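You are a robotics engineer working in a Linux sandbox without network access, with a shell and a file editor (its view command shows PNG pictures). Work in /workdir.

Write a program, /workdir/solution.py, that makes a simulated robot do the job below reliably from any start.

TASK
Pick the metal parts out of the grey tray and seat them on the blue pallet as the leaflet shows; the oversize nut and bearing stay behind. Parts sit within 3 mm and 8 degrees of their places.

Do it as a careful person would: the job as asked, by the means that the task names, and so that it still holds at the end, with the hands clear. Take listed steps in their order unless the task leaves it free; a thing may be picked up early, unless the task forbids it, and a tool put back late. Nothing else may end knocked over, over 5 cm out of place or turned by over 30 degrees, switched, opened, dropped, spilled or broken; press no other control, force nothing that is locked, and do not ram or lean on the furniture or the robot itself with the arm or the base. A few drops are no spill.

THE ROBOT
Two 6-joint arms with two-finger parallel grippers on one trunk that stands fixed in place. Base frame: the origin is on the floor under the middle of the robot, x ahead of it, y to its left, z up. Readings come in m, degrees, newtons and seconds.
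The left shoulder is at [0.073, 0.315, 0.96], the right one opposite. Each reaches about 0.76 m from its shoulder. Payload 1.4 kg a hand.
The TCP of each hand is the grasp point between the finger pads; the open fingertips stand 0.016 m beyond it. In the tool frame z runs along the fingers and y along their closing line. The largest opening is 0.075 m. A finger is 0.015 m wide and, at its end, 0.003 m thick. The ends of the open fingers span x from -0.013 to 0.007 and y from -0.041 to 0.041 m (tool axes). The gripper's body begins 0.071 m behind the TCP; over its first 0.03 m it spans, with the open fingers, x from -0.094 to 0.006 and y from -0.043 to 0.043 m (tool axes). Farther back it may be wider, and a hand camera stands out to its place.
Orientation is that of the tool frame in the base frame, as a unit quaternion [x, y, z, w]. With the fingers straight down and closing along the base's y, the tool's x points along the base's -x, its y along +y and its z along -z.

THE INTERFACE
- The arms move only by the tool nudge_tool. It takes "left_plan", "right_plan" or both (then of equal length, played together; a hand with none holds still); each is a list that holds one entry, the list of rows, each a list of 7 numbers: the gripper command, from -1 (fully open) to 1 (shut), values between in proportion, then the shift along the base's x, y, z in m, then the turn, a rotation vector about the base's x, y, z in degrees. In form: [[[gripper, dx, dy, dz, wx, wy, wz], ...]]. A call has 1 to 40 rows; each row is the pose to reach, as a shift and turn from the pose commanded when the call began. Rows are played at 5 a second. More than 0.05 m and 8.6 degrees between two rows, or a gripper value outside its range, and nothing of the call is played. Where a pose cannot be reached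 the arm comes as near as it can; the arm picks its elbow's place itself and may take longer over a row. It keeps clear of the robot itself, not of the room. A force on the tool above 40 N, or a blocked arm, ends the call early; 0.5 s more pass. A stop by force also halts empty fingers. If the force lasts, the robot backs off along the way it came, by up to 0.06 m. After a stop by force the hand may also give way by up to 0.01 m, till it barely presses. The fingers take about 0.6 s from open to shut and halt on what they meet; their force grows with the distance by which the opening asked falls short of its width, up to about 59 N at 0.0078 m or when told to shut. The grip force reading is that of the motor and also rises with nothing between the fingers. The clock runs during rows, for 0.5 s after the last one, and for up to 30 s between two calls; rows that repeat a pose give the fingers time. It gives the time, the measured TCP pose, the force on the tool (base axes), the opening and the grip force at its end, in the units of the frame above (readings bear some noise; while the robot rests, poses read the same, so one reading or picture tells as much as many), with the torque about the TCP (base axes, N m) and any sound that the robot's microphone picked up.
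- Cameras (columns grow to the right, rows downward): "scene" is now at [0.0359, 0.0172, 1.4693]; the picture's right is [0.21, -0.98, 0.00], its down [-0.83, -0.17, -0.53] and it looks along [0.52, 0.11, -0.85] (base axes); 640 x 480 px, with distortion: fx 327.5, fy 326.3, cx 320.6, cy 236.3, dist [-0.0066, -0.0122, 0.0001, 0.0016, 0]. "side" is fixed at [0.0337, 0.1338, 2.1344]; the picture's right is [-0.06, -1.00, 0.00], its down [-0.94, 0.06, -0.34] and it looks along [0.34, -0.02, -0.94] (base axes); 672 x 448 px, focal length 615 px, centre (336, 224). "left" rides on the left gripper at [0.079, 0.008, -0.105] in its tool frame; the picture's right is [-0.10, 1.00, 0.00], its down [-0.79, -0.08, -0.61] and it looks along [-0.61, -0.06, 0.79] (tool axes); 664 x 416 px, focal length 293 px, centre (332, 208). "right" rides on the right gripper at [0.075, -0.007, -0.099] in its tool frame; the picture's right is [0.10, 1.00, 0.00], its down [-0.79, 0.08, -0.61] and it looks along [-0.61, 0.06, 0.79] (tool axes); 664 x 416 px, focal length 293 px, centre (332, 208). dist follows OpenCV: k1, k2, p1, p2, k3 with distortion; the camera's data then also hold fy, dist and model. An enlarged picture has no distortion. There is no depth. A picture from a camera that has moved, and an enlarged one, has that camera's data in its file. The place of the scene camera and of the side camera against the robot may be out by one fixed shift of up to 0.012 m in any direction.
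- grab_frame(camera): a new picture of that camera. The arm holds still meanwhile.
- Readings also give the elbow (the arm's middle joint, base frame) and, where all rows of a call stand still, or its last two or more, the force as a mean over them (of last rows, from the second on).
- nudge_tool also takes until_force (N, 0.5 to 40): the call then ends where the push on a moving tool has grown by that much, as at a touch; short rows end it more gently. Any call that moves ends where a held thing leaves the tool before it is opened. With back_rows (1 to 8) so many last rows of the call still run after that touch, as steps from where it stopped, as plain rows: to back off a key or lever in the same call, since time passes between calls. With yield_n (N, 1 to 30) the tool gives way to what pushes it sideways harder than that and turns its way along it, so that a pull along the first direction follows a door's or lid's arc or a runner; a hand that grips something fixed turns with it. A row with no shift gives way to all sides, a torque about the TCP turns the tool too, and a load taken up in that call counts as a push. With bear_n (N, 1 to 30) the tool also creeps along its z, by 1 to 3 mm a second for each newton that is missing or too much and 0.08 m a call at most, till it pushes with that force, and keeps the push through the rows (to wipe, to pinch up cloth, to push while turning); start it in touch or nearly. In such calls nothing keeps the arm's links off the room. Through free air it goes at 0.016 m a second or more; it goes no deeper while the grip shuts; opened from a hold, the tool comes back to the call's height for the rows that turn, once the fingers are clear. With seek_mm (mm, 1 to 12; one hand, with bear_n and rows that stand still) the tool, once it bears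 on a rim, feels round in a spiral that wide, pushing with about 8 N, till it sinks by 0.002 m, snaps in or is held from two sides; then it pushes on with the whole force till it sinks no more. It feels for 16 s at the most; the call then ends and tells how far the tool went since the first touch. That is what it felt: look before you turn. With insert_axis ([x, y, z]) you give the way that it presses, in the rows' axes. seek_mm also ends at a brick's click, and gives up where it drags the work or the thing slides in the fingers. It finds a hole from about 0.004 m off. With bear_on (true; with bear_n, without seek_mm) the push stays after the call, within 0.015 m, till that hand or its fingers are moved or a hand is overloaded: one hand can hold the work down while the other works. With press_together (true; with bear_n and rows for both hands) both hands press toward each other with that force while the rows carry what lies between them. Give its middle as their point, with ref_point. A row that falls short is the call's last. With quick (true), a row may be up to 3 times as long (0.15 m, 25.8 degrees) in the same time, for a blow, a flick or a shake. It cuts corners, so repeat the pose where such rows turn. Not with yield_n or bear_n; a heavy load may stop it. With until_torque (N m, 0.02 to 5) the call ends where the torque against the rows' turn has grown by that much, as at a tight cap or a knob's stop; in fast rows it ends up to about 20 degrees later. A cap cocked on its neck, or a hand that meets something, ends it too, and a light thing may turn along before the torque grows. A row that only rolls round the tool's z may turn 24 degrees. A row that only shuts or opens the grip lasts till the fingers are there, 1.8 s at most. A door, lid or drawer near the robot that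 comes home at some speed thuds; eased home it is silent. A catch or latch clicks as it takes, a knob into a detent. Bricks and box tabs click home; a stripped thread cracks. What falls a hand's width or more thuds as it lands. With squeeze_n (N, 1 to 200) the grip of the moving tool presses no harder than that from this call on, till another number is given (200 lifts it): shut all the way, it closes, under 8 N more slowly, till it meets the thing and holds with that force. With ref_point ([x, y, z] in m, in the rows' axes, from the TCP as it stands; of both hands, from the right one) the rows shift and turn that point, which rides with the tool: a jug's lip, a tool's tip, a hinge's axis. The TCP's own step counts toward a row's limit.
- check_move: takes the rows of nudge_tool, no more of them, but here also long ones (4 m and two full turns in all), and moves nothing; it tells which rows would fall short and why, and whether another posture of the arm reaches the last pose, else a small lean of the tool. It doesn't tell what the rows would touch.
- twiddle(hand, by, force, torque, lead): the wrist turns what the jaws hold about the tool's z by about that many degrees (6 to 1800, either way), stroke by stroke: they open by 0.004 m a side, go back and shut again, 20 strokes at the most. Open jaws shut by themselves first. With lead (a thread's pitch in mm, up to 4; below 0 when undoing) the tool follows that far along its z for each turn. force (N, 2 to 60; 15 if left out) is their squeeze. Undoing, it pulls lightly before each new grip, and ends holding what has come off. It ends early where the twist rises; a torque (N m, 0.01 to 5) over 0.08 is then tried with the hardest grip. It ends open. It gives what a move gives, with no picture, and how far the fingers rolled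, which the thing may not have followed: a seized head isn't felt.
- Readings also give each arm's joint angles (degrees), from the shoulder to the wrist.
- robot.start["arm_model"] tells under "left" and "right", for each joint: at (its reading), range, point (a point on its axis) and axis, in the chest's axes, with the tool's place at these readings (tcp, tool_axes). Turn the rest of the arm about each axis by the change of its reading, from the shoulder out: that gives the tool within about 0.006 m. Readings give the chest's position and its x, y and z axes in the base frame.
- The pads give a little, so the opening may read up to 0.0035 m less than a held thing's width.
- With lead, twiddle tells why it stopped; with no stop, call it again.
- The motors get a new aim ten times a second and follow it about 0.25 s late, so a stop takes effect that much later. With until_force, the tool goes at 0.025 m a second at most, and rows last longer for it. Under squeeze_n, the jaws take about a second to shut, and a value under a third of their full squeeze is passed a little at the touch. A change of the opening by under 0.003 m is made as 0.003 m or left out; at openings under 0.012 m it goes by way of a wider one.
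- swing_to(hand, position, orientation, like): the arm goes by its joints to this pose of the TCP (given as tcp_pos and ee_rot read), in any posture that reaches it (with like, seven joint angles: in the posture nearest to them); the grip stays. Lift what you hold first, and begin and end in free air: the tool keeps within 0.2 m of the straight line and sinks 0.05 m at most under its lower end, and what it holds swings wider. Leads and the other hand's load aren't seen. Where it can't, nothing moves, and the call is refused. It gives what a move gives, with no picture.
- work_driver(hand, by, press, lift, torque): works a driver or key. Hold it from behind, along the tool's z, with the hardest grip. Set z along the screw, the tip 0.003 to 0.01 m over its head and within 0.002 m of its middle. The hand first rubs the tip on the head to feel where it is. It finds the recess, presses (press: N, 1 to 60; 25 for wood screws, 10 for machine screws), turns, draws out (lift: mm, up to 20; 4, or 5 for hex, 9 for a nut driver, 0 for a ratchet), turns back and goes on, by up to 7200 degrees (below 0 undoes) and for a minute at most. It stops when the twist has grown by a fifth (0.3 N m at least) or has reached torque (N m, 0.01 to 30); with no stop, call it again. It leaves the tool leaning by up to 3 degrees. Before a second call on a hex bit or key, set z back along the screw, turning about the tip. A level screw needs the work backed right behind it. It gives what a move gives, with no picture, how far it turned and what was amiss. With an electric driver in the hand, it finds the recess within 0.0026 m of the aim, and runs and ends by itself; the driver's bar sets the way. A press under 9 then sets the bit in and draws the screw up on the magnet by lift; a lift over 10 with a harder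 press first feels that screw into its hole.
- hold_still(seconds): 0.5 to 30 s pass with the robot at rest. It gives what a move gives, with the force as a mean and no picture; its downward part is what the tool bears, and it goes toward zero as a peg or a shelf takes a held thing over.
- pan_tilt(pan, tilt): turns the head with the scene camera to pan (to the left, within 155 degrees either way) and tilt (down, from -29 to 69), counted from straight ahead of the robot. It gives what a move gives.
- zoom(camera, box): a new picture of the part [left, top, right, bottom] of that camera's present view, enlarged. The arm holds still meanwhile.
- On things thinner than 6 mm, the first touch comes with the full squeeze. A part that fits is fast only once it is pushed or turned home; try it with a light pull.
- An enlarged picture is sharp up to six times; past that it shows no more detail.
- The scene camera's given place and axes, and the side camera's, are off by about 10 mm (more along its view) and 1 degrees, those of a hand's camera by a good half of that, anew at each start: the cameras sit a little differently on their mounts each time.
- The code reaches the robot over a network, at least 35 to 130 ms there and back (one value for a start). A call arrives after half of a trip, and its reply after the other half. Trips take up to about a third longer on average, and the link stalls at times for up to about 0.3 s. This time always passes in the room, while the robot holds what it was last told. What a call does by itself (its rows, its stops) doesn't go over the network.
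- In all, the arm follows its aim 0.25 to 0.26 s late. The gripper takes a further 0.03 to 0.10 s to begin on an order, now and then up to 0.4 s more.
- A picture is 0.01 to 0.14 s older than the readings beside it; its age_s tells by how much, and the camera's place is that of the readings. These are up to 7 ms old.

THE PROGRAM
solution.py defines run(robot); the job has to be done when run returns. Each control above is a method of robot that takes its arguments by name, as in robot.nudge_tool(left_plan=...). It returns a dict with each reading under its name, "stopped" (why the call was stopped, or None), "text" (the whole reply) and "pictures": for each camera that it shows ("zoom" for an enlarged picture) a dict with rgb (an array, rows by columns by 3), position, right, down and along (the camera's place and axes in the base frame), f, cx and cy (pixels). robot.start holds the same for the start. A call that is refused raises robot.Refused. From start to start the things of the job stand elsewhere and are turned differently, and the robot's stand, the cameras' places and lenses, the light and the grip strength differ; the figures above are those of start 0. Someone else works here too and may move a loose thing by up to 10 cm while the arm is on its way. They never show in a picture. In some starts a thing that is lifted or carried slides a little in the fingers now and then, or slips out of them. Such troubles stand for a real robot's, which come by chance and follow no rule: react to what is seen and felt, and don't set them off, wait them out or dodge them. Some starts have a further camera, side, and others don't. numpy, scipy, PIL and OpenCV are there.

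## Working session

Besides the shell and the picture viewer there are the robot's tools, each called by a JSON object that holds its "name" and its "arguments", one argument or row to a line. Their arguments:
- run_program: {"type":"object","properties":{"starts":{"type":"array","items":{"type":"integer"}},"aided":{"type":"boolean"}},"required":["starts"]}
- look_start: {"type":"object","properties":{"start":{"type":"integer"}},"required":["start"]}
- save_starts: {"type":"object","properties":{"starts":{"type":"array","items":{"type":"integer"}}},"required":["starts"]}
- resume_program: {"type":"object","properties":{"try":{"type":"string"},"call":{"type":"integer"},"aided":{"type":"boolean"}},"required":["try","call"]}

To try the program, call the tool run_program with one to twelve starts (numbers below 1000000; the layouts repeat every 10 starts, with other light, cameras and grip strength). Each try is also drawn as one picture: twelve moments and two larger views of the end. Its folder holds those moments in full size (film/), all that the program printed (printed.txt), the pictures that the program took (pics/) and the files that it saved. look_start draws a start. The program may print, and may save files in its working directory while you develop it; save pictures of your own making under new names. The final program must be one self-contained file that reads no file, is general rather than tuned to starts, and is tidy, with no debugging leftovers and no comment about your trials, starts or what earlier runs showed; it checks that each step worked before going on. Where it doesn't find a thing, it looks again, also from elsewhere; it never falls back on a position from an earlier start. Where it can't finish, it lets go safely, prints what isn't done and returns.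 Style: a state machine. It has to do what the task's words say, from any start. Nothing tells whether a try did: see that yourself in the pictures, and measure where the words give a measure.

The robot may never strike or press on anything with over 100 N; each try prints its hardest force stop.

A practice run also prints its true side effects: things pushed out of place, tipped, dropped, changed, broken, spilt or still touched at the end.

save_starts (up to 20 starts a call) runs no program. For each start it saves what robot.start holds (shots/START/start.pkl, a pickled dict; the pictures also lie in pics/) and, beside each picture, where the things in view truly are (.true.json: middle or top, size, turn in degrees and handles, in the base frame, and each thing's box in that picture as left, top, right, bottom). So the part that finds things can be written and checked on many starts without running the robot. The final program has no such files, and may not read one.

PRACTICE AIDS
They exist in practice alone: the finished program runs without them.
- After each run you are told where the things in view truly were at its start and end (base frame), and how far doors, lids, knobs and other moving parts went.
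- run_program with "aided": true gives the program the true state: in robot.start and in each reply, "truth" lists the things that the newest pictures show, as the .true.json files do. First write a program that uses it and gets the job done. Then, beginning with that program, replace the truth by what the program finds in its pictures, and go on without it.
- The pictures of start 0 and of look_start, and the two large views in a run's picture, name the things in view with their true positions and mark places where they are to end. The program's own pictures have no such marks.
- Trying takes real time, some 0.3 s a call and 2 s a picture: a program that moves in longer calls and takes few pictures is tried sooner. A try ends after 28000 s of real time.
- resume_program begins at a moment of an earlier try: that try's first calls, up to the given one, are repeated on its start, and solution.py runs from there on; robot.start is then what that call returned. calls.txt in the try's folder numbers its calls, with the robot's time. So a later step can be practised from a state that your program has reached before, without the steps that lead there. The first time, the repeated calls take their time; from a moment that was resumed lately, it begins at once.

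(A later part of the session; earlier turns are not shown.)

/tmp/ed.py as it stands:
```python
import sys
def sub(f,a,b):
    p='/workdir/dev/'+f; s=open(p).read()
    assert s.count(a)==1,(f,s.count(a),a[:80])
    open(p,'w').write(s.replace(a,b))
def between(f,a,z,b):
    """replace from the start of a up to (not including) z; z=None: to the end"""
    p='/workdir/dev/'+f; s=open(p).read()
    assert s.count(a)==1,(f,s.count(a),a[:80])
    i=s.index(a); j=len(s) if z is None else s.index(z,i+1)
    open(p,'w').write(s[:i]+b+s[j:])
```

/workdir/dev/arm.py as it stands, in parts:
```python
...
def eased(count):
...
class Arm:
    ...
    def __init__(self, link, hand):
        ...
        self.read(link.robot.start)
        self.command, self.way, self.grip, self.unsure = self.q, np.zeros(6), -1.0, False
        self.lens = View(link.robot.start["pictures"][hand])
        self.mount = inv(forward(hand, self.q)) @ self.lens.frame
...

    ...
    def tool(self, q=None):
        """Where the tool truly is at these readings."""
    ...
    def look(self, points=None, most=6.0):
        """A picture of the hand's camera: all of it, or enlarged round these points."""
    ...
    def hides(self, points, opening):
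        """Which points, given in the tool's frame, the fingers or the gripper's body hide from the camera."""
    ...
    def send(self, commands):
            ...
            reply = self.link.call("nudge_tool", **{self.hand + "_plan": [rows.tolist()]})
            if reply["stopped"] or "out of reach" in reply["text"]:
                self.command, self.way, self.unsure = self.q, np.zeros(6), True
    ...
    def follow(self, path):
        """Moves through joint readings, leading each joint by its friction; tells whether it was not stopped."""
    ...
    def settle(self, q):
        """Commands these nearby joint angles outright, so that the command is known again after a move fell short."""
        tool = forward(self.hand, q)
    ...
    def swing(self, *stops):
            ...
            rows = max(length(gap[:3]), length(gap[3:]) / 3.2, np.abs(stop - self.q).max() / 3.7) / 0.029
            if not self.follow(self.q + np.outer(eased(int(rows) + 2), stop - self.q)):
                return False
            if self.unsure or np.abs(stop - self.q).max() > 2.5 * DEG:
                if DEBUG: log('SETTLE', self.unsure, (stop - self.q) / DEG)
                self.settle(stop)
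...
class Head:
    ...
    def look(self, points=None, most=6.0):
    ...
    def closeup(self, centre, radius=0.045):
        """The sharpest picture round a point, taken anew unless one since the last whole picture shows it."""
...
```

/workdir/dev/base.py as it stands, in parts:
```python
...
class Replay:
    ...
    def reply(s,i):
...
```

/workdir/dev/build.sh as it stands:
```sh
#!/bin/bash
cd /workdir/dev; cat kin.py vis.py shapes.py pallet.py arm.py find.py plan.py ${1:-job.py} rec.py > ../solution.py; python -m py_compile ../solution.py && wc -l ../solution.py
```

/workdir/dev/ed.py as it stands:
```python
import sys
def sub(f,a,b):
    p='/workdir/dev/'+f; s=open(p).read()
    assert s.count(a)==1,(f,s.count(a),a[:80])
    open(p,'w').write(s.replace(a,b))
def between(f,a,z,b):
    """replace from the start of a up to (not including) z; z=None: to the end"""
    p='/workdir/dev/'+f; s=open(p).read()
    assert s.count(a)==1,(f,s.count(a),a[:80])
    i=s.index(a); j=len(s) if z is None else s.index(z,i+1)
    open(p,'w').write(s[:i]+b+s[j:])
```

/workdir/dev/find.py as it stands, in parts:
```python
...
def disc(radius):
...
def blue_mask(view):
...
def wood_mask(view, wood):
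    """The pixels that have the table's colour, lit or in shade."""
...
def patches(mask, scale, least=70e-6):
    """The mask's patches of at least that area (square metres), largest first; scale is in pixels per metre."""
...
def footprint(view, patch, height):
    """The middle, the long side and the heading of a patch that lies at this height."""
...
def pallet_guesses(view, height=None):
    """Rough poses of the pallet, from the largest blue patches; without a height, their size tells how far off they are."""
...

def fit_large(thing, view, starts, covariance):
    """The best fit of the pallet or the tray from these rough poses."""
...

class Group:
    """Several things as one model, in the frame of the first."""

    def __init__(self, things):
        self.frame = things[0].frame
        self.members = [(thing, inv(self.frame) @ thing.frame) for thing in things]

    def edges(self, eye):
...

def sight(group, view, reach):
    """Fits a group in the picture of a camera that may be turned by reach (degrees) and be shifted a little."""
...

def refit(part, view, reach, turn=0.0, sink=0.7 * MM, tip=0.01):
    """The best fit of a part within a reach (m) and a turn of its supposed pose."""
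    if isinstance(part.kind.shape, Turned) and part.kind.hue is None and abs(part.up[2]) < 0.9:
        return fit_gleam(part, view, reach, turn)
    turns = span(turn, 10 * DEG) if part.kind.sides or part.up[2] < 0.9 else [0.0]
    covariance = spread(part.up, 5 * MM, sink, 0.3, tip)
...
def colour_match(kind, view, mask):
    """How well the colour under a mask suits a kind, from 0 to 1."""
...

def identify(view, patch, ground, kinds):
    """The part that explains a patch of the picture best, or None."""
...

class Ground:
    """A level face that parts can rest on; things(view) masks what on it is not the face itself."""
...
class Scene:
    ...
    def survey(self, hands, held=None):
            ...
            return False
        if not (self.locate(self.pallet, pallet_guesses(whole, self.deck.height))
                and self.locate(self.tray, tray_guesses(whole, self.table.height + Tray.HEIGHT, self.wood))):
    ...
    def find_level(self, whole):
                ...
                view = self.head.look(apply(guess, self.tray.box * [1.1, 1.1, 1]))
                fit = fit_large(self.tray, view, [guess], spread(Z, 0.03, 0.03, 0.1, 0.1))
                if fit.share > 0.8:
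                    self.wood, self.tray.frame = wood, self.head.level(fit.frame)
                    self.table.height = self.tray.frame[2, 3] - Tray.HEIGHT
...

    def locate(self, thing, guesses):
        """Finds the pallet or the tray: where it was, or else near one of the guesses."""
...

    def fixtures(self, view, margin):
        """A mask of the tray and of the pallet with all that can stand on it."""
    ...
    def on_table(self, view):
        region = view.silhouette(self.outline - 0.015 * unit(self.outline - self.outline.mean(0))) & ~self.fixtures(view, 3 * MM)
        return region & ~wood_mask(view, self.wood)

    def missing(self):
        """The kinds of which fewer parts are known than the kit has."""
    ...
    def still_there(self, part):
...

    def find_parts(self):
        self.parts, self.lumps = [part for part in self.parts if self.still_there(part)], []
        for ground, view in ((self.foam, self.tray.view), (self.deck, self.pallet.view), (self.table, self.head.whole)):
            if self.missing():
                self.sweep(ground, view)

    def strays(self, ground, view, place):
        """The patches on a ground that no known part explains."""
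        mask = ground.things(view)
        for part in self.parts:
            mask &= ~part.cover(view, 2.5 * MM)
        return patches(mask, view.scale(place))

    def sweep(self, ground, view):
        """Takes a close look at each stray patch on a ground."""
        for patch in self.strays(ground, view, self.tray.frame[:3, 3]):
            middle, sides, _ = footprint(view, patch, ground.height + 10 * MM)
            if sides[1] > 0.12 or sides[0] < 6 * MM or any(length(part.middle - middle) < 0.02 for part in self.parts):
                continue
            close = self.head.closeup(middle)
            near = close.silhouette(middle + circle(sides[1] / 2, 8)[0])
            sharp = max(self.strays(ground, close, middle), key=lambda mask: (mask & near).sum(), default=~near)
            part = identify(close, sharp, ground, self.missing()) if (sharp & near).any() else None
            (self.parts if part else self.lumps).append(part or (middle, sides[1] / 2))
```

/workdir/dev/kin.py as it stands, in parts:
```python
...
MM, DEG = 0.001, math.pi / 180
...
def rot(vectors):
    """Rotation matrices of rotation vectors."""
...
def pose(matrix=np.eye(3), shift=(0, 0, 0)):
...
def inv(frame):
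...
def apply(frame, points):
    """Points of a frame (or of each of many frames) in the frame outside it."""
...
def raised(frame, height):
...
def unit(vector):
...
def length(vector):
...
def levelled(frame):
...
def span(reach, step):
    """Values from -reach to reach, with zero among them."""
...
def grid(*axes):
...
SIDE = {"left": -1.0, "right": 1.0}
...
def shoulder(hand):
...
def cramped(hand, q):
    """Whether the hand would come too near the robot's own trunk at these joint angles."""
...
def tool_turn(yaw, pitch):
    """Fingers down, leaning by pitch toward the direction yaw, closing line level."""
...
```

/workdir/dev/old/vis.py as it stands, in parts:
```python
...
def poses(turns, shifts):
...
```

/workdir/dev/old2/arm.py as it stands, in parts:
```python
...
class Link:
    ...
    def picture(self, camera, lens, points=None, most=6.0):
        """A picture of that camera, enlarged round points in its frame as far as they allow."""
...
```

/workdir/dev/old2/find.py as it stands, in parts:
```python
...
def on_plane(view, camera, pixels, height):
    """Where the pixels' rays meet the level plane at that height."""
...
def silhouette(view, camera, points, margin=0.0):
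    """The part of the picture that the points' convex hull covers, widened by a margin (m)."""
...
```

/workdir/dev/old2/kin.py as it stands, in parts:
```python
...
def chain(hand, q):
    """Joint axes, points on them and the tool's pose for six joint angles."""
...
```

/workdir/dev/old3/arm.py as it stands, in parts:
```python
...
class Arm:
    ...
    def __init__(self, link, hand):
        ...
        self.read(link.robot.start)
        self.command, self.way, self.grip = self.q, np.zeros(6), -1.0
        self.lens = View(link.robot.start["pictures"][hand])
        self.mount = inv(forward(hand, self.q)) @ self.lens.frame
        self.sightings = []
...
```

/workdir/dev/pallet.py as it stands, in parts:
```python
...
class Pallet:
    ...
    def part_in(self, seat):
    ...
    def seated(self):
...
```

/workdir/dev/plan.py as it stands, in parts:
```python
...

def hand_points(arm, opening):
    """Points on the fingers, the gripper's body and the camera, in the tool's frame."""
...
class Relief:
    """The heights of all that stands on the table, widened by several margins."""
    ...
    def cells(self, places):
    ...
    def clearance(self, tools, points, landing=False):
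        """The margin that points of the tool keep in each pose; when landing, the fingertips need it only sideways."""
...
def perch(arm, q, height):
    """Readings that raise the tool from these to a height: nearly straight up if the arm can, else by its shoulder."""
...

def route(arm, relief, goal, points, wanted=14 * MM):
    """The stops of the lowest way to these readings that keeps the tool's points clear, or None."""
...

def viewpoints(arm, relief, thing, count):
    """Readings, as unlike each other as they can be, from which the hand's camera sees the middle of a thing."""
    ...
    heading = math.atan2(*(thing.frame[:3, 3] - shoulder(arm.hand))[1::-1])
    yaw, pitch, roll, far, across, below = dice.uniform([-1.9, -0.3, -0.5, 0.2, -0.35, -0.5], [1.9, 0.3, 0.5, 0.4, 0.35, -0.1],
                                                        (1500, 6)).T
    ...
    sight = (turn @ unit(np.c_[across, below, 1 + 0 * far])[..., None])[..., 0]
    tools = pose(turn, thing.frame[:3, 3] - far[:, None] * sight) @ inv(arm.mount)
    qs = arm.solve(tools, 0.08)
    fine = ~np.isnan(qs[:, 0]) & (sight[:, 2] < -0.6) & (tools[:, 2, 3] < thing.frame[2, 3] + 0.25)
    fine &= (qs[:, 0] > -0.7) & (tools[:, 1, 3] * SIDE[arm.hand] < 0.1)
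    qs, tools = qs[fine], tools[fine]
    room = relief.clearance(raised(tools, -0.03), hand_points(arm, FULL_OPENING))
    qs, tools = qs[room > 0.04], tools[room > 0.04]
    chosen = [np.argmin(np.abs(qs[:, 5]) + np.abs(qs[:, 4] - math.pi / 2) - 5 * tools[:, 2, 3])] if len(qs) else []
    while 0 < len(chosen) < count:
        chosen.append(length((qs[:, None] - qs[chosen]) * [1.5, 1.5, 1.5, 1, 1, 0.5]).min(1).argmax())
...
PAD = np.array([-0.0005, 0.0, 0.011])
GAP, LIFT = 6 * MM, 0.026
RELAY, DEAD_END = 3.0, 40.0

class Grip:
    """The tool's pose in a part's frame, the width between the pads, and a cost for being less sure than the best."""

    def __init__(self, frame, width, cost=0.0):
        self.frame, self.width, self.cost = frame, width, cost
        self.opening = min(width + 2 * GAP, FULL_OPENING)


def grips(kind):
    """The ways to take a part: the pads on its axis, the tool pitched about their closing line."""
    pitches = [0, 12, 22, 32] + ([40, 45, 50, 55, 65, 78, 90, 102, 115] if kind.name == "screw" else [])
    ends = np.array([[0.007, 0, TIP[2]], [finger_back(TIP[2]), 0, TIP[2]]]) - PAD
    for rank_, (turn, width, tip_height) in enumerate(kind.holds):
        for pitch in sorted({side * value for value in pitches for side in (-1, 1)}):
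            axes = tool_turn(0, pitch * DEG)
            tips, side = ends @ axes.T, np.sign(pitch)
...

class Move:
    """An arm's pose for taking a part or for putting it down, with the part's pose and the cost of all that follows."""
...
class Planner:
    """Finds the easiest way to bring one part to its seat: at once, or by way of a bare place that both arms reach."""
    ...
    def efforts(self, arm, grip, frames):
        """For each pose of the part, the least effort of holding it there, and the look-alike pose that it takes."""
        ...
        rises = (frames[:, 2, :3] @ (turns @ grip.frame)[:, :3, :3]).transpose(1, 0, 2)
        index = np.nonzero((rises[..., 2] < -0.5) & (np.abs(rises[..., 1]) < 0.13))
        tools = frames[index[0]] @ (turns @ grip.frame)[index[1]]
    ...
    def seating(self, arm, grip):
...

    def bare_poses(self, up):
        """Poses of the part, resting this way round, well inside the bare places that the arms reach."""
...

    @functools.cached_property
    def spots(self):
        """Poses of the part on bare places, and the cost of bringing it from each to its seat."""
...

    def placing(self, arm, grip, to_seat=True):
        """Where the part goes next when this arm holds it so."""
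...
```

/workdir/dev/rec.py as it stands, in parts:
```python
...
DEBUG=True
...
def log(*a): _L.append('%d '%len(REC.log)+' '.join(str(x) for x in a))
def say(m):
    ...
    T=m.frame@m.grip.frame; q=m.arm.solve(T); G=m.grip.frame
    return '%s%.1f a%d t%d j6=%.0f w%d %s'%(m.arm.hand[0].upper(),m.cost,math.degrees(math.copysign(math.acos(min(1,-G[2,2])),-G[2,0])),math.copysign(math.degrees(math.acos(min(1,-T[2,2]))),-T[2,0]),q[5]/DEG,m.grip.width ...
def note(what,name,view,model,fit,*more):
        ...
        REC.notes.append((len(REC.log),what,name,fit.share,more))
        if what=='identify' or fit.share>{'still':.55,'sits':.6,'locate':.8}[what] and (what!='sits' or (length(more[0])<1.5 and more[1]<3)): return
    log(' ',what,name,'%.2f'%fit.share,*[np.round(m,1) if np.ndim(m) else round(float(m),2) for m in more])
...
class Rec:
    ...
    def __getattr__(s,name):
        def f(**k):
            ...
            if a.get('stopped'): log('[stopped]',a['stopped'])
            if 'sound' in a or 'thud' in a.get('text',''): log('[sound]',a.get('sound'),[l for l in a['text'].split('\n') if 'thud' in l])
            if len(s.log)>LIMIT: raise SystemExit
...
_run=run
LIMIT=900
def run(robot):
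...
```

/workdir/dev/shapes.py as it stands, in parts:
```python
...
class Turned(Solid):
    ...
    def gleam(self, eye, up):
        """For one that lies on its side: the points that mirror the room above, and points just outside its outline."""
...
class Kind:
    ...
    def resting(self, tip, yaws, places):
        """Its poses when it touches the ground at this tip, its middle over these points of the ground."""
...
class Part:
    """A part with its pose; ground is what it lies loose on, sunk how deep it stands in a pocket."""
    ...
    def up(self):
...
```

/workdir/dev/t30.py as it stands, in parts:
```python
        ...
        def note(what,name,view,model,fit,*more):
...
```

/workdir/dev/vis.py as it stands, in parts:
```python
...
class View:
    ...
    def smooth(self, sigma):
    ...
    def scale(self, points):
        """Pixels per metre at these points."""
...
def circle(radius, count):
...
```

```bash
cd /workdir/dev; cat > /tmp/e2.py <<'E'
from ed import *
sub('arm.py','''        self.command, self.way, self.grip, self.unsure = self.q, np.zeros(6), -1.0, False
''','''        self.command, self.way, self.grip = self.q, np.zeros(6), -1.0
        self.unsure = self.stopped = False
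''')
sub('arm.py','''            if reply["stopped"] or "out of reach" in reply["text"]:''','''            self.stopped = bool(reply["stopped"])
            if self.stopped or "out of reach" in reply["text"]:''')
sub('arm.py','''            if not self.follow(self.q + np.outer(eased(int(rows) + 2), stop - self.q)):
                return False
''','''            self.follow(self.q + np.outer(eased(int(rows) + 2), stop - self.q))
            if self.stopped:
                return False
''')
sub('arm.py','"""Commands these nearby joint angles outright, so that the command is known again after a move fell short."""',
 '"""Commands joint angles outright: rows are relative, so after one fell short the command is not known."""')

between('find.py','def fit_large(','class Group','''def fit_large(model, view, starts, covariance, prior=None):
    """The best fit of the pallet, the tray or a group from these rough poses."""
    fits = [fit_edges(model, view, start, covariance, [9, 6, 4, 3, 2, 1.5, 1, 0.8], prior) for start in starts]
    return max(fits, key=lambda fit: fit.count)


''')
between('find.py','def sight(','def refit(','''def sight(group, view, tool, reach):
    """Fits a group in the picture of a hand's camera, whose line of sight may be off by reach (degrees)."""
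    eye, axes = view.frame[:3, 3], view.frame[:3, :3]
    turns = axes @ rot(grid(span(reach, 1), span(reach, 1), span(reach / 2, 4)) * DEG) @ axes.T
    nearer = np.outer(span(reach * 4 * MM, 0.012), -Z)
    frames = (pose(turns, eye + nearer[:, None]) @ pose(shift=-eye) @ group.frame).reshape(-1, 4, 4)
    starts = [group.frame, *distinct(frames, rank(group, view, frames, 3 * MM), 3, 0.008, 0.1)]
    covariance = hinged(inv(group.frame) @ tool, [reach * 2.5 * MM] * 3 + [reach / 4 * DEG] * 3)
    return fit_large(group, view, starts, covariance, group.frame)


def head_surplus(frame, view, odd):
    """How much wider a screw in this pose looks at its head than at its tip, in a map of what is not the ground."""
    across = span(11 * MM, 0.5 * MM)[:, None] * unit(np.cross(Z, apply(inv(frame), view.frame[:3, 3])))
    widths = []
    for height in (50 * MM, 6 * MM):
        points = (height + span(3 * MM, MM))[:, None, None] * Z + across
        section = cv2.remap(odd, view.pixels(apply(frame, points)).astype(np.float32), None, cv2.INTER_LINEAR).mean(0)
        widths.append((2 * section > section.max() + min(section[0], section[-1])).sum() * 0.5 * MM)
    return widths[0] - widths[1]


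def fit_gleam(part, view, reach, turn):
    """Fits a screw that lies on its side. Its outline mirrors the ground, so the band along its top has to tell."""
    light = view.smooth(1.0) + 0.004
    near = view.silhouette(part.middle + circle(0.045, 8)[0])
    if not near.any():
        return Fit(part.frame)
    change = np.log(light / np.median(light[near], 0))
    odd = np.clip(np.maximum(np.abs(change[..., 2] - change[..., 0]) / 0.7, change.mean(-1) / 1.4), 0, 1)
    fit = Fit(part.frame)
    for reach, step, turns in ((reach, 1.5 * MM, span(turn, 5 * DEG)), (1.5 * MM, 0.3 * MM, span(4 * DEG, DEG))):
        blurred = cv2.GaussianBlur(odd, (0, 0), max(0.5, (step / 2 + 0.3 * MM) * view.scale(part.middle)))
        start = fit.frame
        centre = apply(start, part.kind.middle)
        shifts = pose(shift=grid(span(reach, step), span(reach, step), [0]) + centre)
        for angle in turns:
            frames = shifts @ pose(rot(angle * Z)) @ pose(shift=-centre) @ start
            frame, means = frames[len(frames) // 2], []
            for points in part.kind.shape.gleam(apply(inv(frame), view.frame[:3, 3]), part.up):
                pixels = view.pixels(apply(frames, points[~view.hides(apply(frame, points))])).astype(np.float32)
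                means.append(cv2.remap(blurred, pixels, None, cv2.INTER_LINEAR).sum(1) / len(points) if pixels.size else 0)
            scores = np.broadcast_to(means[0] - means[1], len(frames))
            if scores.max() > fit.share:
                fit = Fit(frames[scores.argmax()], scores.max())
    return Fit(fit.frame, fit.share * np.interp(head_surplus(fit.frame, view, odd) / MM, [-4, 3], [0.4, 1]))


''')
sub('find.py','''    if isinstance(part.kind.shape, Turned) and part.kind.hue is None and abs(part.up[2]) < 0.9:
''','''    if part.kind.name == "screw" and abs(part.up[2]) < 0.9:
''')
sub('find.py','if part.kind.sides or part.up[2] < 0.9 else','if part.kind.sides or abs(part.up[2]) < 0.9 else')
between('find.py','def identify(','class Ground','''def explain(view, patch, ground, kind, tip):
    """The score and the pose with which a part of this kind, resting at this tip, explains a patch of the picture."""
    middle, sides, heading = footprint(view, patch, ground.height + 10 * MM)
    size, match = max(2 * kind.shape.radius, kind.shape.height), colour_match(kind, view, patch)
    if not 0.6 * size < sides[1] < size + 0.04 or match < 0.4:
        return
    light, upright = np.sqrt(view.smooth(1.0).max(-1)) * patch, abs(math.cos(tip)) > 0.9
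    turn = 10 * DEG if size > 0.05 else 30 * DEG if upright else 90 * DEG
    for yaw in heading + math.pi * (np.arange(1 if upright else 2) + (kind.name == "screw") / 2):
        part = Part(kind, kind.resting(tip, yaw, middle - 10 * MM * Z), ground)
        eye = view.frame[:3, 3]
        part.frame[:2, 3] += ((eye - middle) * (part.middle[2] - middle[2]) / (eye[2] - middle[2]))[:2]
        fit = refit(part, view, 10 * MM, turn)
        part.frame = fit.frame
        cover = part.cover(view, 0.5 * MM)
        explained, filled = light[cover].sum() / light.sum(), patch[cover].sum() / max(cover.sum(), 1)
        score = match * fit.share * explained ** 2 * min(1, 2 * filled)
        if DEBUG: note('identify', kind.name, view, part, fit, np.array([match, explained, filled, score, tip / DEG]))
        yield score, part


def identify(view, patch, ground, kinds):
    """The best score for a patch of the picture, and the part that has it; the usual rests are tried first."""
    found = [(0.0, None)]
    for rests in (slice(1), slice(1, None)):
        if max(score for score, _ in found) < 0.55:
            found += [pair for kind in kinds for tip in kind.rests[rests] for pair in explain(view, patch, ground, kind, tip)]
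    return max(found, key=lambda pair: pair[0])


''')
between('find.py','''                fit = fit_large(self.tray, view, [guess], spread''','''                    self.wood, self.tray.frame''','''                fit, covariance = Fit(guess), spread(Z, 0.03, 0.03, 0.1, 0.1)
                for _ in range(2):
                    shifts = np.outer([0, -0.025, 0.025, -0.05, 0.05], fit.frame[:3, 3] - view.frame[:3, 3])
                    fit = fit_large(self.tray, view, pose(shift=shifts) @ fit.frame, covariance)
                if DEBUG: note('locate', 'level', view, self.tray, fit)
                if fit.share > 0.8:
''')
between('find.py','    def locate(','    def fixtures(','''    def locate(self, thing, guesses, *riders):
        """Finds the pallet or the tray, with what rides on it: where it was, or else near one of the guesses."""
        model, best, view = Group([thing, *riders]) if riders else thing, Fit(None, 0.5), None
        for guess in itertools.chain([] if thing.frame is None else [thing.frame], guesses):
            close = self.head.look(apply(guess, thing.box * [1.1, 1.1, 1]))
            starts = [guess] if guess is thing.frame else [guess, guess @ pose(rot(math.pi * Z))]
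            for _ in range(2):
                fit = fit_large(model, close, starts, spread(Z, 0.03, 0.02 * MM, 0.1, 0.0002))
                starts = [raised(levelled(fit.frame), guess[2, 3] - fit.frame[2, 3])]
            if DEBUG: note('locate', type(thing).__name__, close, model, fit)
            if fit.share > best.share:
                best, view = Fit(starts[0], fit.share), close
            if best.share > 0.75:
                break
        if view:
            thing.frame, thing.view = best.frame, view
        return view is not None

    def sits(self, seat, view=None):
        """Whether a picture, or else a close-up, shows the seat's part where and as it has to be."""
        part, hull = self.pallet.part_in(seat), seat.kind.shape.hull
        view = view or self.head.closeup(part.middle)
        fit = fit_edges(part, view, part.frame, spread(Z, 2 * MM, 1 * MM, 0.06, 0.03), [2.5, 1.5, 1])
        found, wanted = (view.pixels(apply(frame, hull[hull[:, 2] > part.sunk])) for frame in (fit.frame, part.frame))
        off = length(found - wanted).max() / view.scale(part.middle)
        top = view.silhouette(apply(part.frame, hull[hull[:, 2] > seat.kind.shape.height - 1.5 * MM]))
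        if DEBUG: note('sits', seat.kind.name, view, part, fit, off * 1e3, blue_mask(view)[top].mean())
        return fit.share > 0.4 and off < 1.8 * MM and blue_mask(view)[top].sum() < 0.4 * top.sum()

    def landmarks(self):
        return [self.pallet, self.tray, *self.pallet.seated(), *self.parts]

''')
sub('find.py','pallet_guesses(whole, self.deck.height))','pallet_guesses(whole, self.deck.height), *self.pallet.seated())')
sub('find.py','''        return region & ~wood_mask(view, self.wood)
''','''        return region & ~wood_mask(view, np.median(view.smooth(1.0)[region], 0) + 0.004) if region.any() else region
''')
between('find.py','    def find_parts(',None,'''    def find_parts(self):
        self.parts, self.lumps = [part for part in self.parts if not part.doubted and self.still_there(part)], []
        for ground, view in ((self.foam, self.tray.view), (self.deck, self.pallet.view), (self.table, self.head.whole)):
            if self.missing():
                self.lumps += self.sweep(ground, view, self.head.closeup)

    def strays(self, ground, view):
        """The patches on a ground that neither a known part nor the camera's own hand explains."""
        mask = ground.things(view)
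        for part in self.parts:
            mask &= ~part.cover(view, 2.5 * MM)
        mask[mask] = ~view.hides(view.on_plane(np.argwhere(mask)[:, ::-1], ground.height))
        return patches(mask, view.scale(view.on_plane(view.centre, ground.height)))

    def sweep(self, ground, view, closeup):
        """Takes a close look at each stray patch on a ground, and adds the missing parts; gives the other lumps."""
        found, lumps = [], []
        for patch in self.strays(ground, view):
            middle, sides, _ = footprint(view, patch, ground.height + 10 * MM)
            if sides[1] > 0.12 or sides[0] < 6 * MM or any(length(part.middle - middle) < 0.02 for part in self.parts):
                continue
            close = closeup(middle)
            near = close.silhouette(middle + circle(sides[1] / 2, 8)[0])
            sharp = max(self.strays(ground, close), key=lambda mask: (mask & near).sum(), default=~near)
            score, part = identify(close, sharp, ground, self.missing()) if (sharp & near).any() else (0.0, None)
            found.append((score, part, (middle, sides[1] / 2)))
        for score, part, lump in sorted(found, key=lambda item: -item[0]):
            if DEBUG and (score < .55 or abs(part.up[2] - math.cos(part.kind.rests[0])) > .1): log('  swept', ground.name, part and (part.kind.name, round(math.degrees(math.acos(np.clip(part.up[2], -1, 1))))), round(score, 2), lump[0] * 1e3)
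            if score < 0.3 or part.kind not in self.missing():
                lumps.append(lump)
            elif all(length(other.middle - part.middle) > 0.012 for other in self.parts):
                self.parts.append(part)
        return lumps
''')
E
PYTHONPATH=. python /tmp/e2.py && echo ok
```

```text
ok
```

```bash
cd /workdir/dev; cat > /tmp/e3.py <<'E'
from ed import *
sub('find.py','''    """Several things as one model, in the frame of the first."""

    def __init__(self, things):
        self.frame = things[0].frame
        self.members = [(thing, inv(self.frame) @ thing.frame) for thing in things]
''','''    """Several things as one model with this frame."""

    def __init__(self, things, frame):
        self.frame = frame
        self.members = [(thing, inv(frame) @ thing.frame) for thing in things]
''')
sub('find.py','Group([thing, *riders]) if','Group([thing, *riders], thing.frame) if')
sub('find.py','3 * MM), 3, 0.008, 0.1)]','3 * MM), 3, 0.01, 0.05)]')

between('plan.py','def route(','def viewpoints(','''def route(arm, relief, goal, points, wanted):
    """The stops of the lowest way to these readings that keeps the tool's points clear, and the share of room it lacks."""
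    lowest, routes = arm.tool(np.array([arm.q, goal]))[:, 2, 3].min(), []
    for rise in (0, 0.02, 0.04, 0.06, 0.085, 0.11, 0.14, 0.18, 0.24):
        stops = [arm.q, *(perch(arm, end, lowest + rise) for end in (arm.q, goal)), goal]
        way = np.concatenate([np.linspace(a, b, int(np.abs(b - a).max() / 0.03) + 2) for a, b in zip(stops, stops[1:])])
        tools = arm.tool(way)
        places = apply(tools, points[[0, -1]])
        away = np.minimum(length((places - places[0])[..., :2]).max(1), length((places - places[-1])[..., :2]).max(1))
        need = np.minimum(wanted, 0.5 * away)
        room = relief.clearance(raised(tools, -np.minimum(SAG, 0.3 * away)), points)
        lack = np.maximum(1 - (room + 1e-4) / (need + 1e-4), 0.6 * cramped(arm.hand, way) * (away > 0.02)).max()
        routes.append((rise + 100 * lack ** 2, [b for a, b in zip(stops, stops[1:]) if np.abs(b - a).max() > 0.3 * DEG], lack))
    return min(routes, key=lambda entry: entry[0])[1:]


''')
sub('plan.py','''def hand_points(''','''SAG = 18 * MM


def hand_points(''')
between('plan.py','def viewpoints(','    yaw, pitch, roll, far','''def viewpoints(arm, relief, place, count):
    """Readings from which the hand's camera sees a place: first from high above it, then as unlike as can be."""
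    dice = np.random.default_rng(0)
    heading = math.atan2(*(place - shoulder(arm.hand))[1::-1])
''')
sub('plan.py','pose(turn, thing.frame[:3, 3] - far','pose(turn, place - far')
sub('plan.py','< thing.frame[2, 3] + 0.25)','< place[2] + 0.25)')
sub('plan.py','''    fine &= (qs[:, 0] > -0.7) & (tools[:, 1, 3] * SIDE[arm.hand] < 0.1)
    qs, tools = qs[fine], tools[fine]
    room = relief.clearance(raised(tools, -0.03), hand_points(arm, FULL_OPENING))
    qs, tools = qs[room > 0.04], tools[room > 0.04]
    chosen = [np.argmin(np.abs(qs[:, 5]) + np.abs(qs[:, 4] - math.pi / 2) - 5 * tools[:, 2, 3])] if len(qs) else []
''','''    fine &= (qs[:, 0] > -0.7) & (tools[:, 1, 3] * SIDE[arm.hand] < 0.2)
    fine[fine] = relief.clearance(raised(tools[fine], -0.03), hand_points(arm, FULL_OPENING)) > 0.04
    qs, steepness = qs[fine], -sight[fine, 2] + tools[fine, 2, 3]
    chosen = [np.argmin(np.abs(qs[:, 5]) + np.abs(qs[:, 4] - math.pi / 2) - 8 * steepness)] if len(qs) else []
''')
between('plan.py','class Grip:','def grips(','''class Grip:
    """The tool's pose in a part's frame, the width between the pads, and a cost for being less sure than the best.

    A rough grip only serves to lay the part down in a better way.
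    """

    def __init__(self, frame, width, cost=0.0, rough=False, gap=GAP):
        self.frame, self.width, self.cost, self.rough = frame, width, cost, rough
        self.opening = min(width + 2 * gap, FULL_OPENING)

    def holds(self, opening):
        return (0.45 * self.width if self.rough else self.width - 4 * MM) < opening < self.width + 2.5 * MM


''')
sub('plan.py','''class Move:''','''def rough_grips(part):
    """The ways to take a part just as it lies: over its middle, closing along one of its axes."""
    hull = apply(part.frame, part.kind.shape.hull)
    pad = np.r_[part.middle[:2], max(part.middle[2], hull[:, 2].min() + 9 * MM)]
    for rank_, line in enumerate(part.frame[:3, :3].T):
        if abs(line[2]) < 0.6:
            for turn, pitch, gap in itertools.product((-90, 90), (0, -17, 17, -33, 33), (GAP, GAP / 2)):
                axes = tool_turn(math.atan2(line[1], line[0]) + turn * DEG, pitch * DEG)
                yield Grip(inv(part.frame) @ pose(axes, pad - axes @ PAD), np.ptp(hull @ axes[:, 1]),
                           bool(rank_) + 8.0 * (gap < GAP), True, gap)


class Move:''')
sub('plan.py','(np.abs(rises[..., 1]) < 0.13))','(np.abs(rises[..., 1]) < (0.6 if grip.rough and len(frames) == 1 else 0.13)))')
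between('plan.py','    def bare_poses(','    @functools','''    def bare_poses(self, tip):
        """Poses of the part, touching the ground at this tip, well inside the bare places that the arms reach."""
        kind, relief = self.part.kind, self.relief
        free = cv2.erode(relief.bare, disc(0.02 / relief.CELL)).astype(bool) & (relief.widened[..., 4] < relief.heights + MM)
        places = np.dstack([relief.places, relief.heights])[::12, ::12][free[::12, ::12]]
        reaches = np.array([length(places[:, :2] - shoulder(arm.hand)[:2]) for arm in self.arms])
        places = places[(reaches.min(0) < 0.55) & (reaches.max(0) < 0.8)]
        yaws = np.arange(0, 360, 20) if tip else np.arange(0, 360 / (kind.sides or 24), 15)
        frames = kind.resting(tip, yaws * DEG, places[:, None]).reshape(-1, 4, 4)
        return frames[free[relief.cells(apply(frames, kind.shape.hull[::3]))].all(1)]

''')
between('plan.py','    def placing(',None,'''    def righting(self, arm, grip):
        """Where to let go of a roughly held part: as near to its usual rest as can be, so that it settles that way."""
        for tip in np.array([0, 15, 30, 40, 50, 90, 105, 120, 135, 180]) * DEG:
            costs, frames = self.efforts(arm, grip, self.bare_poses(self.part.kind.rests[0] + tip))
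            costs = costs + 2 * RELAY * (frames[:, 2, 3] < self.scene.foam.height - 0.01) + 5 * tip
            if costs.min(initial=math.inf) < math.inf:
                return Move(costs.min(), arm, grip, frames[costs.argmin()])
        return Move()

    def placing(self, arm, grip, to_seat=True):
        """Where the part goes next when this arm holds it so."""
        if grip.rough:
            return self.righting(arm, grip)
        direct = self.seating(arm, grip) if to_seat else Move()
        if direct.cost < RELAY + 1 or not len(self.spots[0]):
            return direct
        frames, onward = self.spots
        costs, frames = self.efforts(arm, grip, frames)
        best = (costs + onward).argmin()
        return min(direct, Move(costs[best] + onward[best], arm, grip, frames[best]), key=lambda move: move.cost)

    def taking(self, rough=False):
        """Which arm takes the part, and how."""
        moves = []
        for arm, grip in itertools.product(self.arms, list(rough_grips(self.part)) if rough else self.grips):
            costs, frames = self.efforts(arm, grip, self.part.frame[None])
            moves.append(Move(costs[0] + grip.cost, arm, grip, frames[0]))
        best = Move()
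        for move in sorted(moves, key=lambda move: move.cost):
            if move.cost < best.cost:
                move.cost += self.placing(move.arm, move.grip).cost
                best = min(best, move, key=lambda move: move.cost)
        return best
''')
E
PYTHONPATH=. python /tmp/e3.py && echo ok
```

```text
ok
```

```bash
cd /workdir/dev; cat > /tmp/e4.py <<'E'
from ed import *
sub('plan.py','(0.6 if grip.rough and len(frames) == 1 else 0.13)','0.13')
sub('plan.py','if abs(line[2]) < 0.6:','if abs(line[2]) < 0.2:')
E
PYTHONPATH=. python /tmp/e4.py
cat > job.py <<'E'

# ---------------------------------------------------------------- the job

TRIES, PUSH = 10, 7 * MM
HEAD_POSES = [(0, 55), (0, 55), (0, 47), (14, 58), (-14, 58), (0, 64), (28, 50), (-28, 50)]


class Job:
    """The state machine: each state is a method that returns the next one, or None at the end."""

    def __init__(self, robot):
        self.link = Link(robot)
        self.arms, self.head, self.scene = self.link.arms, self.link.head, Scene(self.link.head)
        self.relief = self.planner = self.move = self.held = self.goal = None
        self.tries, self.deliveries, self.blind, self.searched = collections.Counter(), 0, 0, False
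        self.dice = np.random.default_rng(0)

    def run(self):
        state, faults = self.prepare, 0
        while state:
            if DEBUG: log(state.__name__)
            try:
                state = state()
            except (self.link.robot.Refused, ValueError, cv2.error) as fault:
                if DEBUG: log('FAULT', _tb.format_exc())
                print(f"The step '{state.__name__}' failed: {fault}")
                faults += 1
                state = self.survey if faults < 10 else self.finish if faults < 12 else None

    # ---- states

    def prepare(self):
        """Finds each hand's camera on its hand, and gets the arms out of the head camera's way."""
        for arm in self.arms:
            for turn in (-25, -10, -40):
                arm.swing(np.array([turn, -5, 88, 55, 90, 0]) * DEG)
                if arm.find_fingertips():
                    break
            arm.swing(PARK)
        self.head.turn(*HEAD_POSES[0])
        return self.survey

    def survey(self):
        """Parks the arms and looks at the pallet, the tray and all the parts."""
        for arm in self.arms:
            self.park(arm)
        if self.held and not self.holding():
            return self.lose
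        if not self.scene.survey([apply(arm.tool(), hand_points(arm, arm.opening)) for arm in self.arms], self.held):
            return self.look_round
        self.relief, self.searched = Relief(self.scene), False
        if not self.arms[0].sightings and not self.arms[1].sightings:
            return self.calibrate
        if self.held:
            self.planner = Planner(self.arms, self.scene, self.held, self.planner.seat, self.dice)
        return self.deliver if self.held else self.choose

    def look_round(self):
        """The tray or the pallet was not seen: looks again, then from other head poses, for which the arms learn anew."""
        self.blind += 1
        if self.blind >= len(HEAD_POSES):
            return self.finish
        if HEAD_POSES[self.blind] != HEAD_POSES[self.blind - 1]:
            self.head.turn(*HEAD_POSES[self.blind])
            self.scene.wood = None
            for arm in self.arms:
                arm.sightings = []
        return self.survey

    def calibrate(self):
        """Shows each arm the tray and the pallet from several postures, to learn the arm's errors."""
        for arm in self.arms:
            things = sorted((self.scene.tray, self.scene.pallet), key=lambda thing: length(thing.frame[:3, 3] - shoulder(arm.hand)))
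            for thing, count in zip(things, (5, 3)):
                for q in viewpoints(arm, self.relief, thing.frame[:3, 3], count):
                    if self.travel(arm, q, 44 * MM):
                        self.bearings(arm, self.scene.landmarks(), (9,) if len(arm.sightings) < 2 else (4, 9))
            self.park(arm)
        return self.survey if any(arm.sightings for arm in self.arms) else self.look_round

    def choose(self):
        """Takes the leaflet's first open step, and the easiest part for it; one that lies astray goes first."""
        seat = next((seat for seat in self.scene.pallet.seats if not seat.filled and self.tries[seat] < TRIES), None)
        if seat is None:
            return self.finish
        parts = [part for part in self.scene.parts if part.kind is seat.kind]
        if seat.kind in self.scene.missing() and not self.searched and (not parts or not self.tries[seat, "search"]):
            self.tries[seat, "search"] += 1
            return self.search
        self.tries[seat] += 1
        astray = [part for part in parts if part.ground is not self.scene.foam or part.handled]
        for candidates, rough in itertools.product((astray, [part for part in parts if part not in astray]), (False, True)):
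            planners = [Planner(self.arms, self.scene, part, seat, self.tries[seat] > 3 and self.dice) for part in candidates]
            self.move, self.planner = min(((planner.taking(rough), planner) for planner in planners),
                                          key=lambda pair: pair[0].cost, default=(Move(), None))
            if self.move.cost < DEAD_END:
                if DEBUG: log(seat.kind.name, say(self.move))
                return self.take
        if DEBUG: log(seat.kind.name, len(parts), 'NONE')
        self.tries[seat] += 3
        return self.survey

    def search(self):
        """Looks for missing parts with the hands' cameras: down along each wall of the tray, and onto the pallet."""
        self.searched, wanted = True, self.scene.missing()
        walls = apply(self.scene.tray.frame, np.array([-X, Y, -Y, X]) * [*Tray.OUTER, 0] / 2 - Tray.DEPTH * Z)
        for place in [*walls[np.argsort(walls[:, 0])], self.scene.pallet.frame[:3, 3]]:
            for arm in sorted(self.arms, key=lambda arm: length(place - shoulder(arm.hand))):
                if any(self.travel(arm, q, 44 * MM) for q in viewpoints(arm, self.relief, place, 1)):
                    self.comb(arm)
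                    break
            for arm in self.arms:
                self.park(arm)
            if self.scene.missing() != wanted:
                break
        self.relief = Relief(self.scene)
        return self.choose

    def take(self):
        """Looks at the part from above, closes the fingers on it and lifts it."""
        arm, grip, part = self.move.arm, self.move.grip, self.planner.part
        part.frame, part.doubted = self.move.frame, True
        arm.aim_opening(grip.opening)
        if not self.hover(arm, part.frame @ grip.frame, 0.06):
            return self.survey
        seen = Part(part.kind, self.as_seen(arm, part.frame), part.ground)
        view = arm.look(seen.middle + corners([0.035] * 3))
        fit = refit(seen, view, 12 * MM, 10 * DEG, sink=1.2 * MM)
        if DEBUG: note('take', part.kind.name, view, seen, fit, (fit.frame - seen.frame)[:3, 3] * 1e3)
        if fit.share < 0.33:
            return self.survey
        tool = fit.frame @ grip.frame
        if arm.alight(tool, LIFT, 2.5 * MM, 2 * MM) is None:
            return self.back_off
        shift = step_between(tool, arm.tool())[:3] * [1, 0, 1]
        arm.set_opening(0)
        if DEBUG: log('grip', round(arm.opening * 1e3, 1), 'off', step_between(tool, arm.tool())[:3] * 1e3)
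        if not self.holding():
            return self.back_off
        self.scene.parts.remove(part)
        self.held, self.deliveries = Part(part.kind, part.frame), 0
        self.move.grip = Grip(grip.frame @ pose(shift=shift), grip.width, rough=grip.rough)
        arm.glide(raised(arm.tool(), LIFT))
        return self.deliver

    def deliver(self):
        """Carries the part to over its seat or, if this grip does not get it there, to over a bare place."""
        arm, grip = self.move.arm, self.move.grip
        if not self.holding():
            return self.lose
        self.deliveries += 1
        if self.deliveries > 1:
            self.planner.dice = self.dice
        move = self.planner.placing(arm, grip, to_seat=self.deliveries <= 3)
        if DEBUG: log(say(move))
        if move.cost == math.inf or self.deliveries > 8:
            return self.let_go
        if not (self.hover(arm, move.frame @ grip.frame, 0.055 if move.seat else 0.04) and self.holding()):
            return self.deliver
        self.move = move
        return self.line_up if move.seat else self.set_down

    def set_down(self):
        """Lowers the part onto the bare place under it."""
        arm, frame = self.move.arm, self.move.frame
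        tool = self.as_seen(arm, frame) @ self.move.grip.frame
        if not (arm.glide(raised(tool, LIFT), raised(tool, 5 * MM)) and self.holding()):
            return self.deliver
        arm.glide(raised(tool, -4 * MM), pace=0.005)
        if DEBUG: log('down', (arm.tool() - tool)[:3, 3] * 1e3)
        ground = min((self.scene.foam, self.scene.table), key=lambda ground: abs(ground.height - frame[2, 3]))
        part = Part(self.held.kind, frame, ground)
        part.handled, part.doubted = True, self.move.grip.rough
        self.scene.parts.append(part)
        return self.back_off

    def let_go(self):
        """No good place can be reached: lowers the part onto whatever is under it."""
        arm = self.move.arm
        tools = raised(arm.tool(), -np.arange(0, 0.3, 2 * MM))
        arm.glide(tools[np.argmin(self.planner.relief.clearance(tools, self.bulk(arm)) > 0)])
        return self.back_off

    def line_up(self):
        """Brings the part just over its seat, as the hand's camera sees both."""
        arm, seat, pallet = self.move.arm, self.move.seat, self.scene.pallet
        for last in (False, True):
            self.measure_grip()
            offset = self.bearings(arm, [pallet, *pallet.seated()])
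            if not self.holding():
                return self.lose
            if offset is None:
                return self.survey
            self.goal = offset @ self.move.frame @ self.move.grip.frame
            if self.planner.seating(arm, self.move.grip).cost == math.inf:
                return self.deliver
            if not (last or arm.glide(raised(self.goal, seat.entry + 7 * MM))):
                return self.deliver
        return self.insert

    def insert(self):
        """Lowers the part into its seat; where it stays on top, tries again a little to each side."""
        arm, seat = self.move.arm, self.move.seat
        aim = arm.alight(raised(self.goal, seat.entry + 4 * MM), 0.01, 1.2 * MM, 4 * MM)
        twists = about(Z, np.array([1, 1, -1, -1, 1, -1, 0]) * 3 * DEG * bool(seat.kind.sides))
        for shift in [] if aim is None else [0 * X, *circle(3.2 * MM, 6)[0]]:
            over = pose(shift=shift) @ aim
            pushed = raised(over, -seat.entry - 4 * MM - PUSH)
            arm.glide(*[over] * bool(shift.any()), pushed, pace=0.006)
            if DEBUG: log('in', (arm.tool() - self.goal)[:3, 3] * 1e3)
            if (arm.tool() - self.goal)[2, 3] > 1.2 * MM and self.holding():
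                arm.glide(*turned(pose(shift=[*circle(3 * MM, 6)[0], 0 * X]) @ pushed, twists))
                if DEBUG: log('wiggled', (arm.tool() - self.goal)[:3, 3] * 1e3)
            if not self.holding():
                break
            if (arm.tool() - self.goal)[2, 3] < max(3.2 * MM, 0.4 * seat.entry):
                arm.follow([arm.q])
                seat.filled = True
                return self.back_off
            arm.glide(raised(over, 2 * MM))
        if not self.holding():
            return self.lose
        arm.glide(raised(self.goal, seat.entry + LIFT))
        return self.deliver

    def lose(self):
        """The part has left the fingers; the next survey tells whether it fell into its seat."""
        if DEBUG: log('LOST', self.held.kind.name, round(self.move.arm.opening * 1e3, 1), self.move.arm.tool()[:3, 3] * 1e3)
        if self.move.seat:
            self.move.seat.filled = True
        return self.back_off

    def back_off(self):
        """Lets go and lifts the fingers clear."""
        arm = self.move.arm
        arm.set_opening(self.move.grip.opening)
        self.held = None
        arm.glide(raised(arm.tool(), LIFT))
        self.relief = Relief(self.scene)
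        return self.survey

    def finish(self):
        """Lays down what is still held, and tells how the job stands."""
        if self.held:
            self.deliveries = max(self.deliveries, 3)
            return self.deliver
        left = [seat.kind.name for seat in self.scene.pallet.seats if not seat.filled]
        print("Not seated: " + ", ".join(left) if left else "All twelve parts are seated.")
        return None

    # ---- steps that states share

    def holding(self):
        return self.move.grip.holds(self.move.arm.opening)

    def load(self, arm):
        """Points on what the arm holds, in its tool's frame."""
        held = self.held and arm is self.move.arm
        return apply(inv(self.move.grip.frame), self.held.kind.shape.hull[::2]) if held else np.zeros((0, 3))

    def bulk(self, arm):
        return np.vstack([hand_points(arm, max(arm.opening, arm.aimed_opening())), self.load(arm)])

    def travel(self, arm, goal, wanted=14 * MM, relief=None, most_lack=0.59):
        """Swings an arm to these readings, if there is a way with room enough; tells whether it got there."""
        stops, lack = route(arm, relief or self.relief, goal, self.bulk(arm), wanted)
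        if DEBUG and lack > 0.3: log('ROUTE LACKS', round(lack, 2))
        return lack <= most_lack and arm.swing(*stops)

    def hover(self, arm, tool, height):
        q = arm.solve(raised(tool, LIFT), 0.0)
        return not np.isnan(q[0]) and self.travel(arm, perch(arm, q, tool[2, 3] + height), relief=self.planner.relief)

    def park(self, arm):
        if np.abs(arm.q - PARK).max() > 3 * DEG and self.relief:
            if any(self.travel(arm, PARK, 24 * MM, most_lack=1) for _ in range(3)):
                arm.settle(PARK)

    def look(self, arm):
        """A whole picture of a hand's camera that knows what hides things in it, and what is too far off to tell."""
        view, load = arm.look(), self.load(arm)
        eye, fingers, cover = view.frame[:3, 3], view.hides, view.silhouette(apply(arm.tool(), load), 3 * MM)
        view.hides = lambda points: (fingers(points) | view.under(cover, points) | self.scene.tray.hides(points, eye)
                                     | (length(points - eye) > 0.55))
        return view

    def bearings(self, arm, things, reaches=(3, 7)):
        """Corrects an arm by what its camera sees of known things; gives how far off they still seem, or None."""
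        view = self.look(arm)
        middle = view.on_plane(view.centre, self.scene.deck.height)
        group = Group([thing for thing in things if length(thing.frame[:3, 3] - middle) < 0.5], pose(shift=middle))
        for reach in reaches if group.members else ():
            fit = sight(group, view, arm.tool(), reach)
            if DEBUG: note('pallet', '', view, group, fit, step_between(arm.tool(), fit.frame @ inv(group.frame) @ arm.tool()) * np.repeat([1e3, 1 / DEG], 3), fit.count)
            if fit.share > 0.55 and fit.count > 40:
                return arm.learn(group.frame, view, fit)
        return None

    def as_seen(self, arm, frame):
        """A pose in the scene, corrected for what is left of the arm's errors where it now stands."""
        offset = self.bearings(arm, self.scene.landmarks())
        return frame if offset is None else offset @ frame

    def comb(self, arm):
        """Sweeps all that the hand's camera sees for missing parts."""
        back = inv(self.as_seen(arm, np.eye(4)))

        def corrected(view):
            view.frame = back @ view.frame
            return view

        whole = corrected(self.look(arm))
        for ground in (self.scene.foam, self.scene.deck, self.scene.table):
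            self.scene.sweep(ground, whole, lambda place: corrected(arm.look(place + corners([0.045, 0.045, 0.01]))))

    def measure_grip(self):
        """Finds the held part in the hand's camera; between the pads it can only have slid, or turned about their line."""
        arm, grip, part = self.move.arm, self.move.grip, self.held
        tool, shape = arm.tool(), part.kind.shape
        part.frame = tool @ inv(grip.frame)
        view = arm.look(part.middle + corners([shape.radius + 0.012] * 2 + [shape.height / 2 + 0.01]))
        slides = grid(span(6 * MM, 1.5 * MM), [0], span(6 * MM, 1.5 * MM))
        frames = [tool @ pose(rot(turn * Y), PAD + slides) @ pose(shift=-PAD) @ inv(grip.frame) for turn in span(12 * DEG, 4 * DEG)]
        scores = np.concatenate([rank(part, view, group, 0.8 * MM) for group in frames])
        covariance = hinged(grip.frame @ pose(shift=PAD), [2 * MM, 0.5 * MM, 2 * MM, 0.01, 0.04, 0.015])
        fits = [fit_edges(part, view, start, covariance, [2, 1.2, 0.8, 0.6], part.frame)
                for start in [part.frame, *distinct(np.concatenate(frames), scores, 2, 3 * MM, 0.02)]]
        fit = max(fits, key=lambda fit: fit.share * (1.1 if fit is fits[0] else 1))
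        if DEBUG: note('held', part.kind.name, view, part, fit, step_between(tool @ pose(shift=PAD), fit.frame @ grip.frame @ pose(shift=PAD)) * np.repeat([1e3, 1 / DEG], 3))
        if fit.share > 0.35:
            self.move.grip = Grip(inv(fit.frame) @ tool, grip.width)


def run(robot):
    Job(robot).run()
E
cat > /tmp/e5.py <<'E'
from ed import *
sub('rec.py',"""if what=='identify' or fit.share>{'still':.55,'sits':.6,'locate':.8}[what] and (what!='sits' or (length(more[0])<1.5 and more[1]<3)): return""",
"""if what=='identify' or fit.share>{'still':.5,'sits':.47,'locate':.76}[what] and (what!='sits' or (more[0]<1.4 and more[1]<.3)): return""")
sub('rec.py',"'seat' if m.seat else '@%.2f,%.2f,%.2f'%tuple(m.frame[:3,3]))","('seat' if m.seat else '@%.2f,%.2f,%.2f'%tuple(m.frame[:3,3]))+(' ROUGH%d'%math.degrees(math.acos(np.clip(m.frame[2,2],-1,1))) if m.grip.rough else ''))")
sub('rec.py',"            if 'sound' in a","            if 'out of reach' in a.get('text',''): log('[reach]',[l[55:150] for l in a['text'].split('\\n') if 'out of reach' in l])\n            if 'sound' in a")
sub('rec.py','LIMIT=900','LIMIT=1500')
E
PYTHONPATH=. python /tmp/e5.py; ./build.sh; python -m pyflakes ../solution.py 2>&1 | head
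```

```text
2083 ../solution.py
python3.13: No module named pyflakes
```

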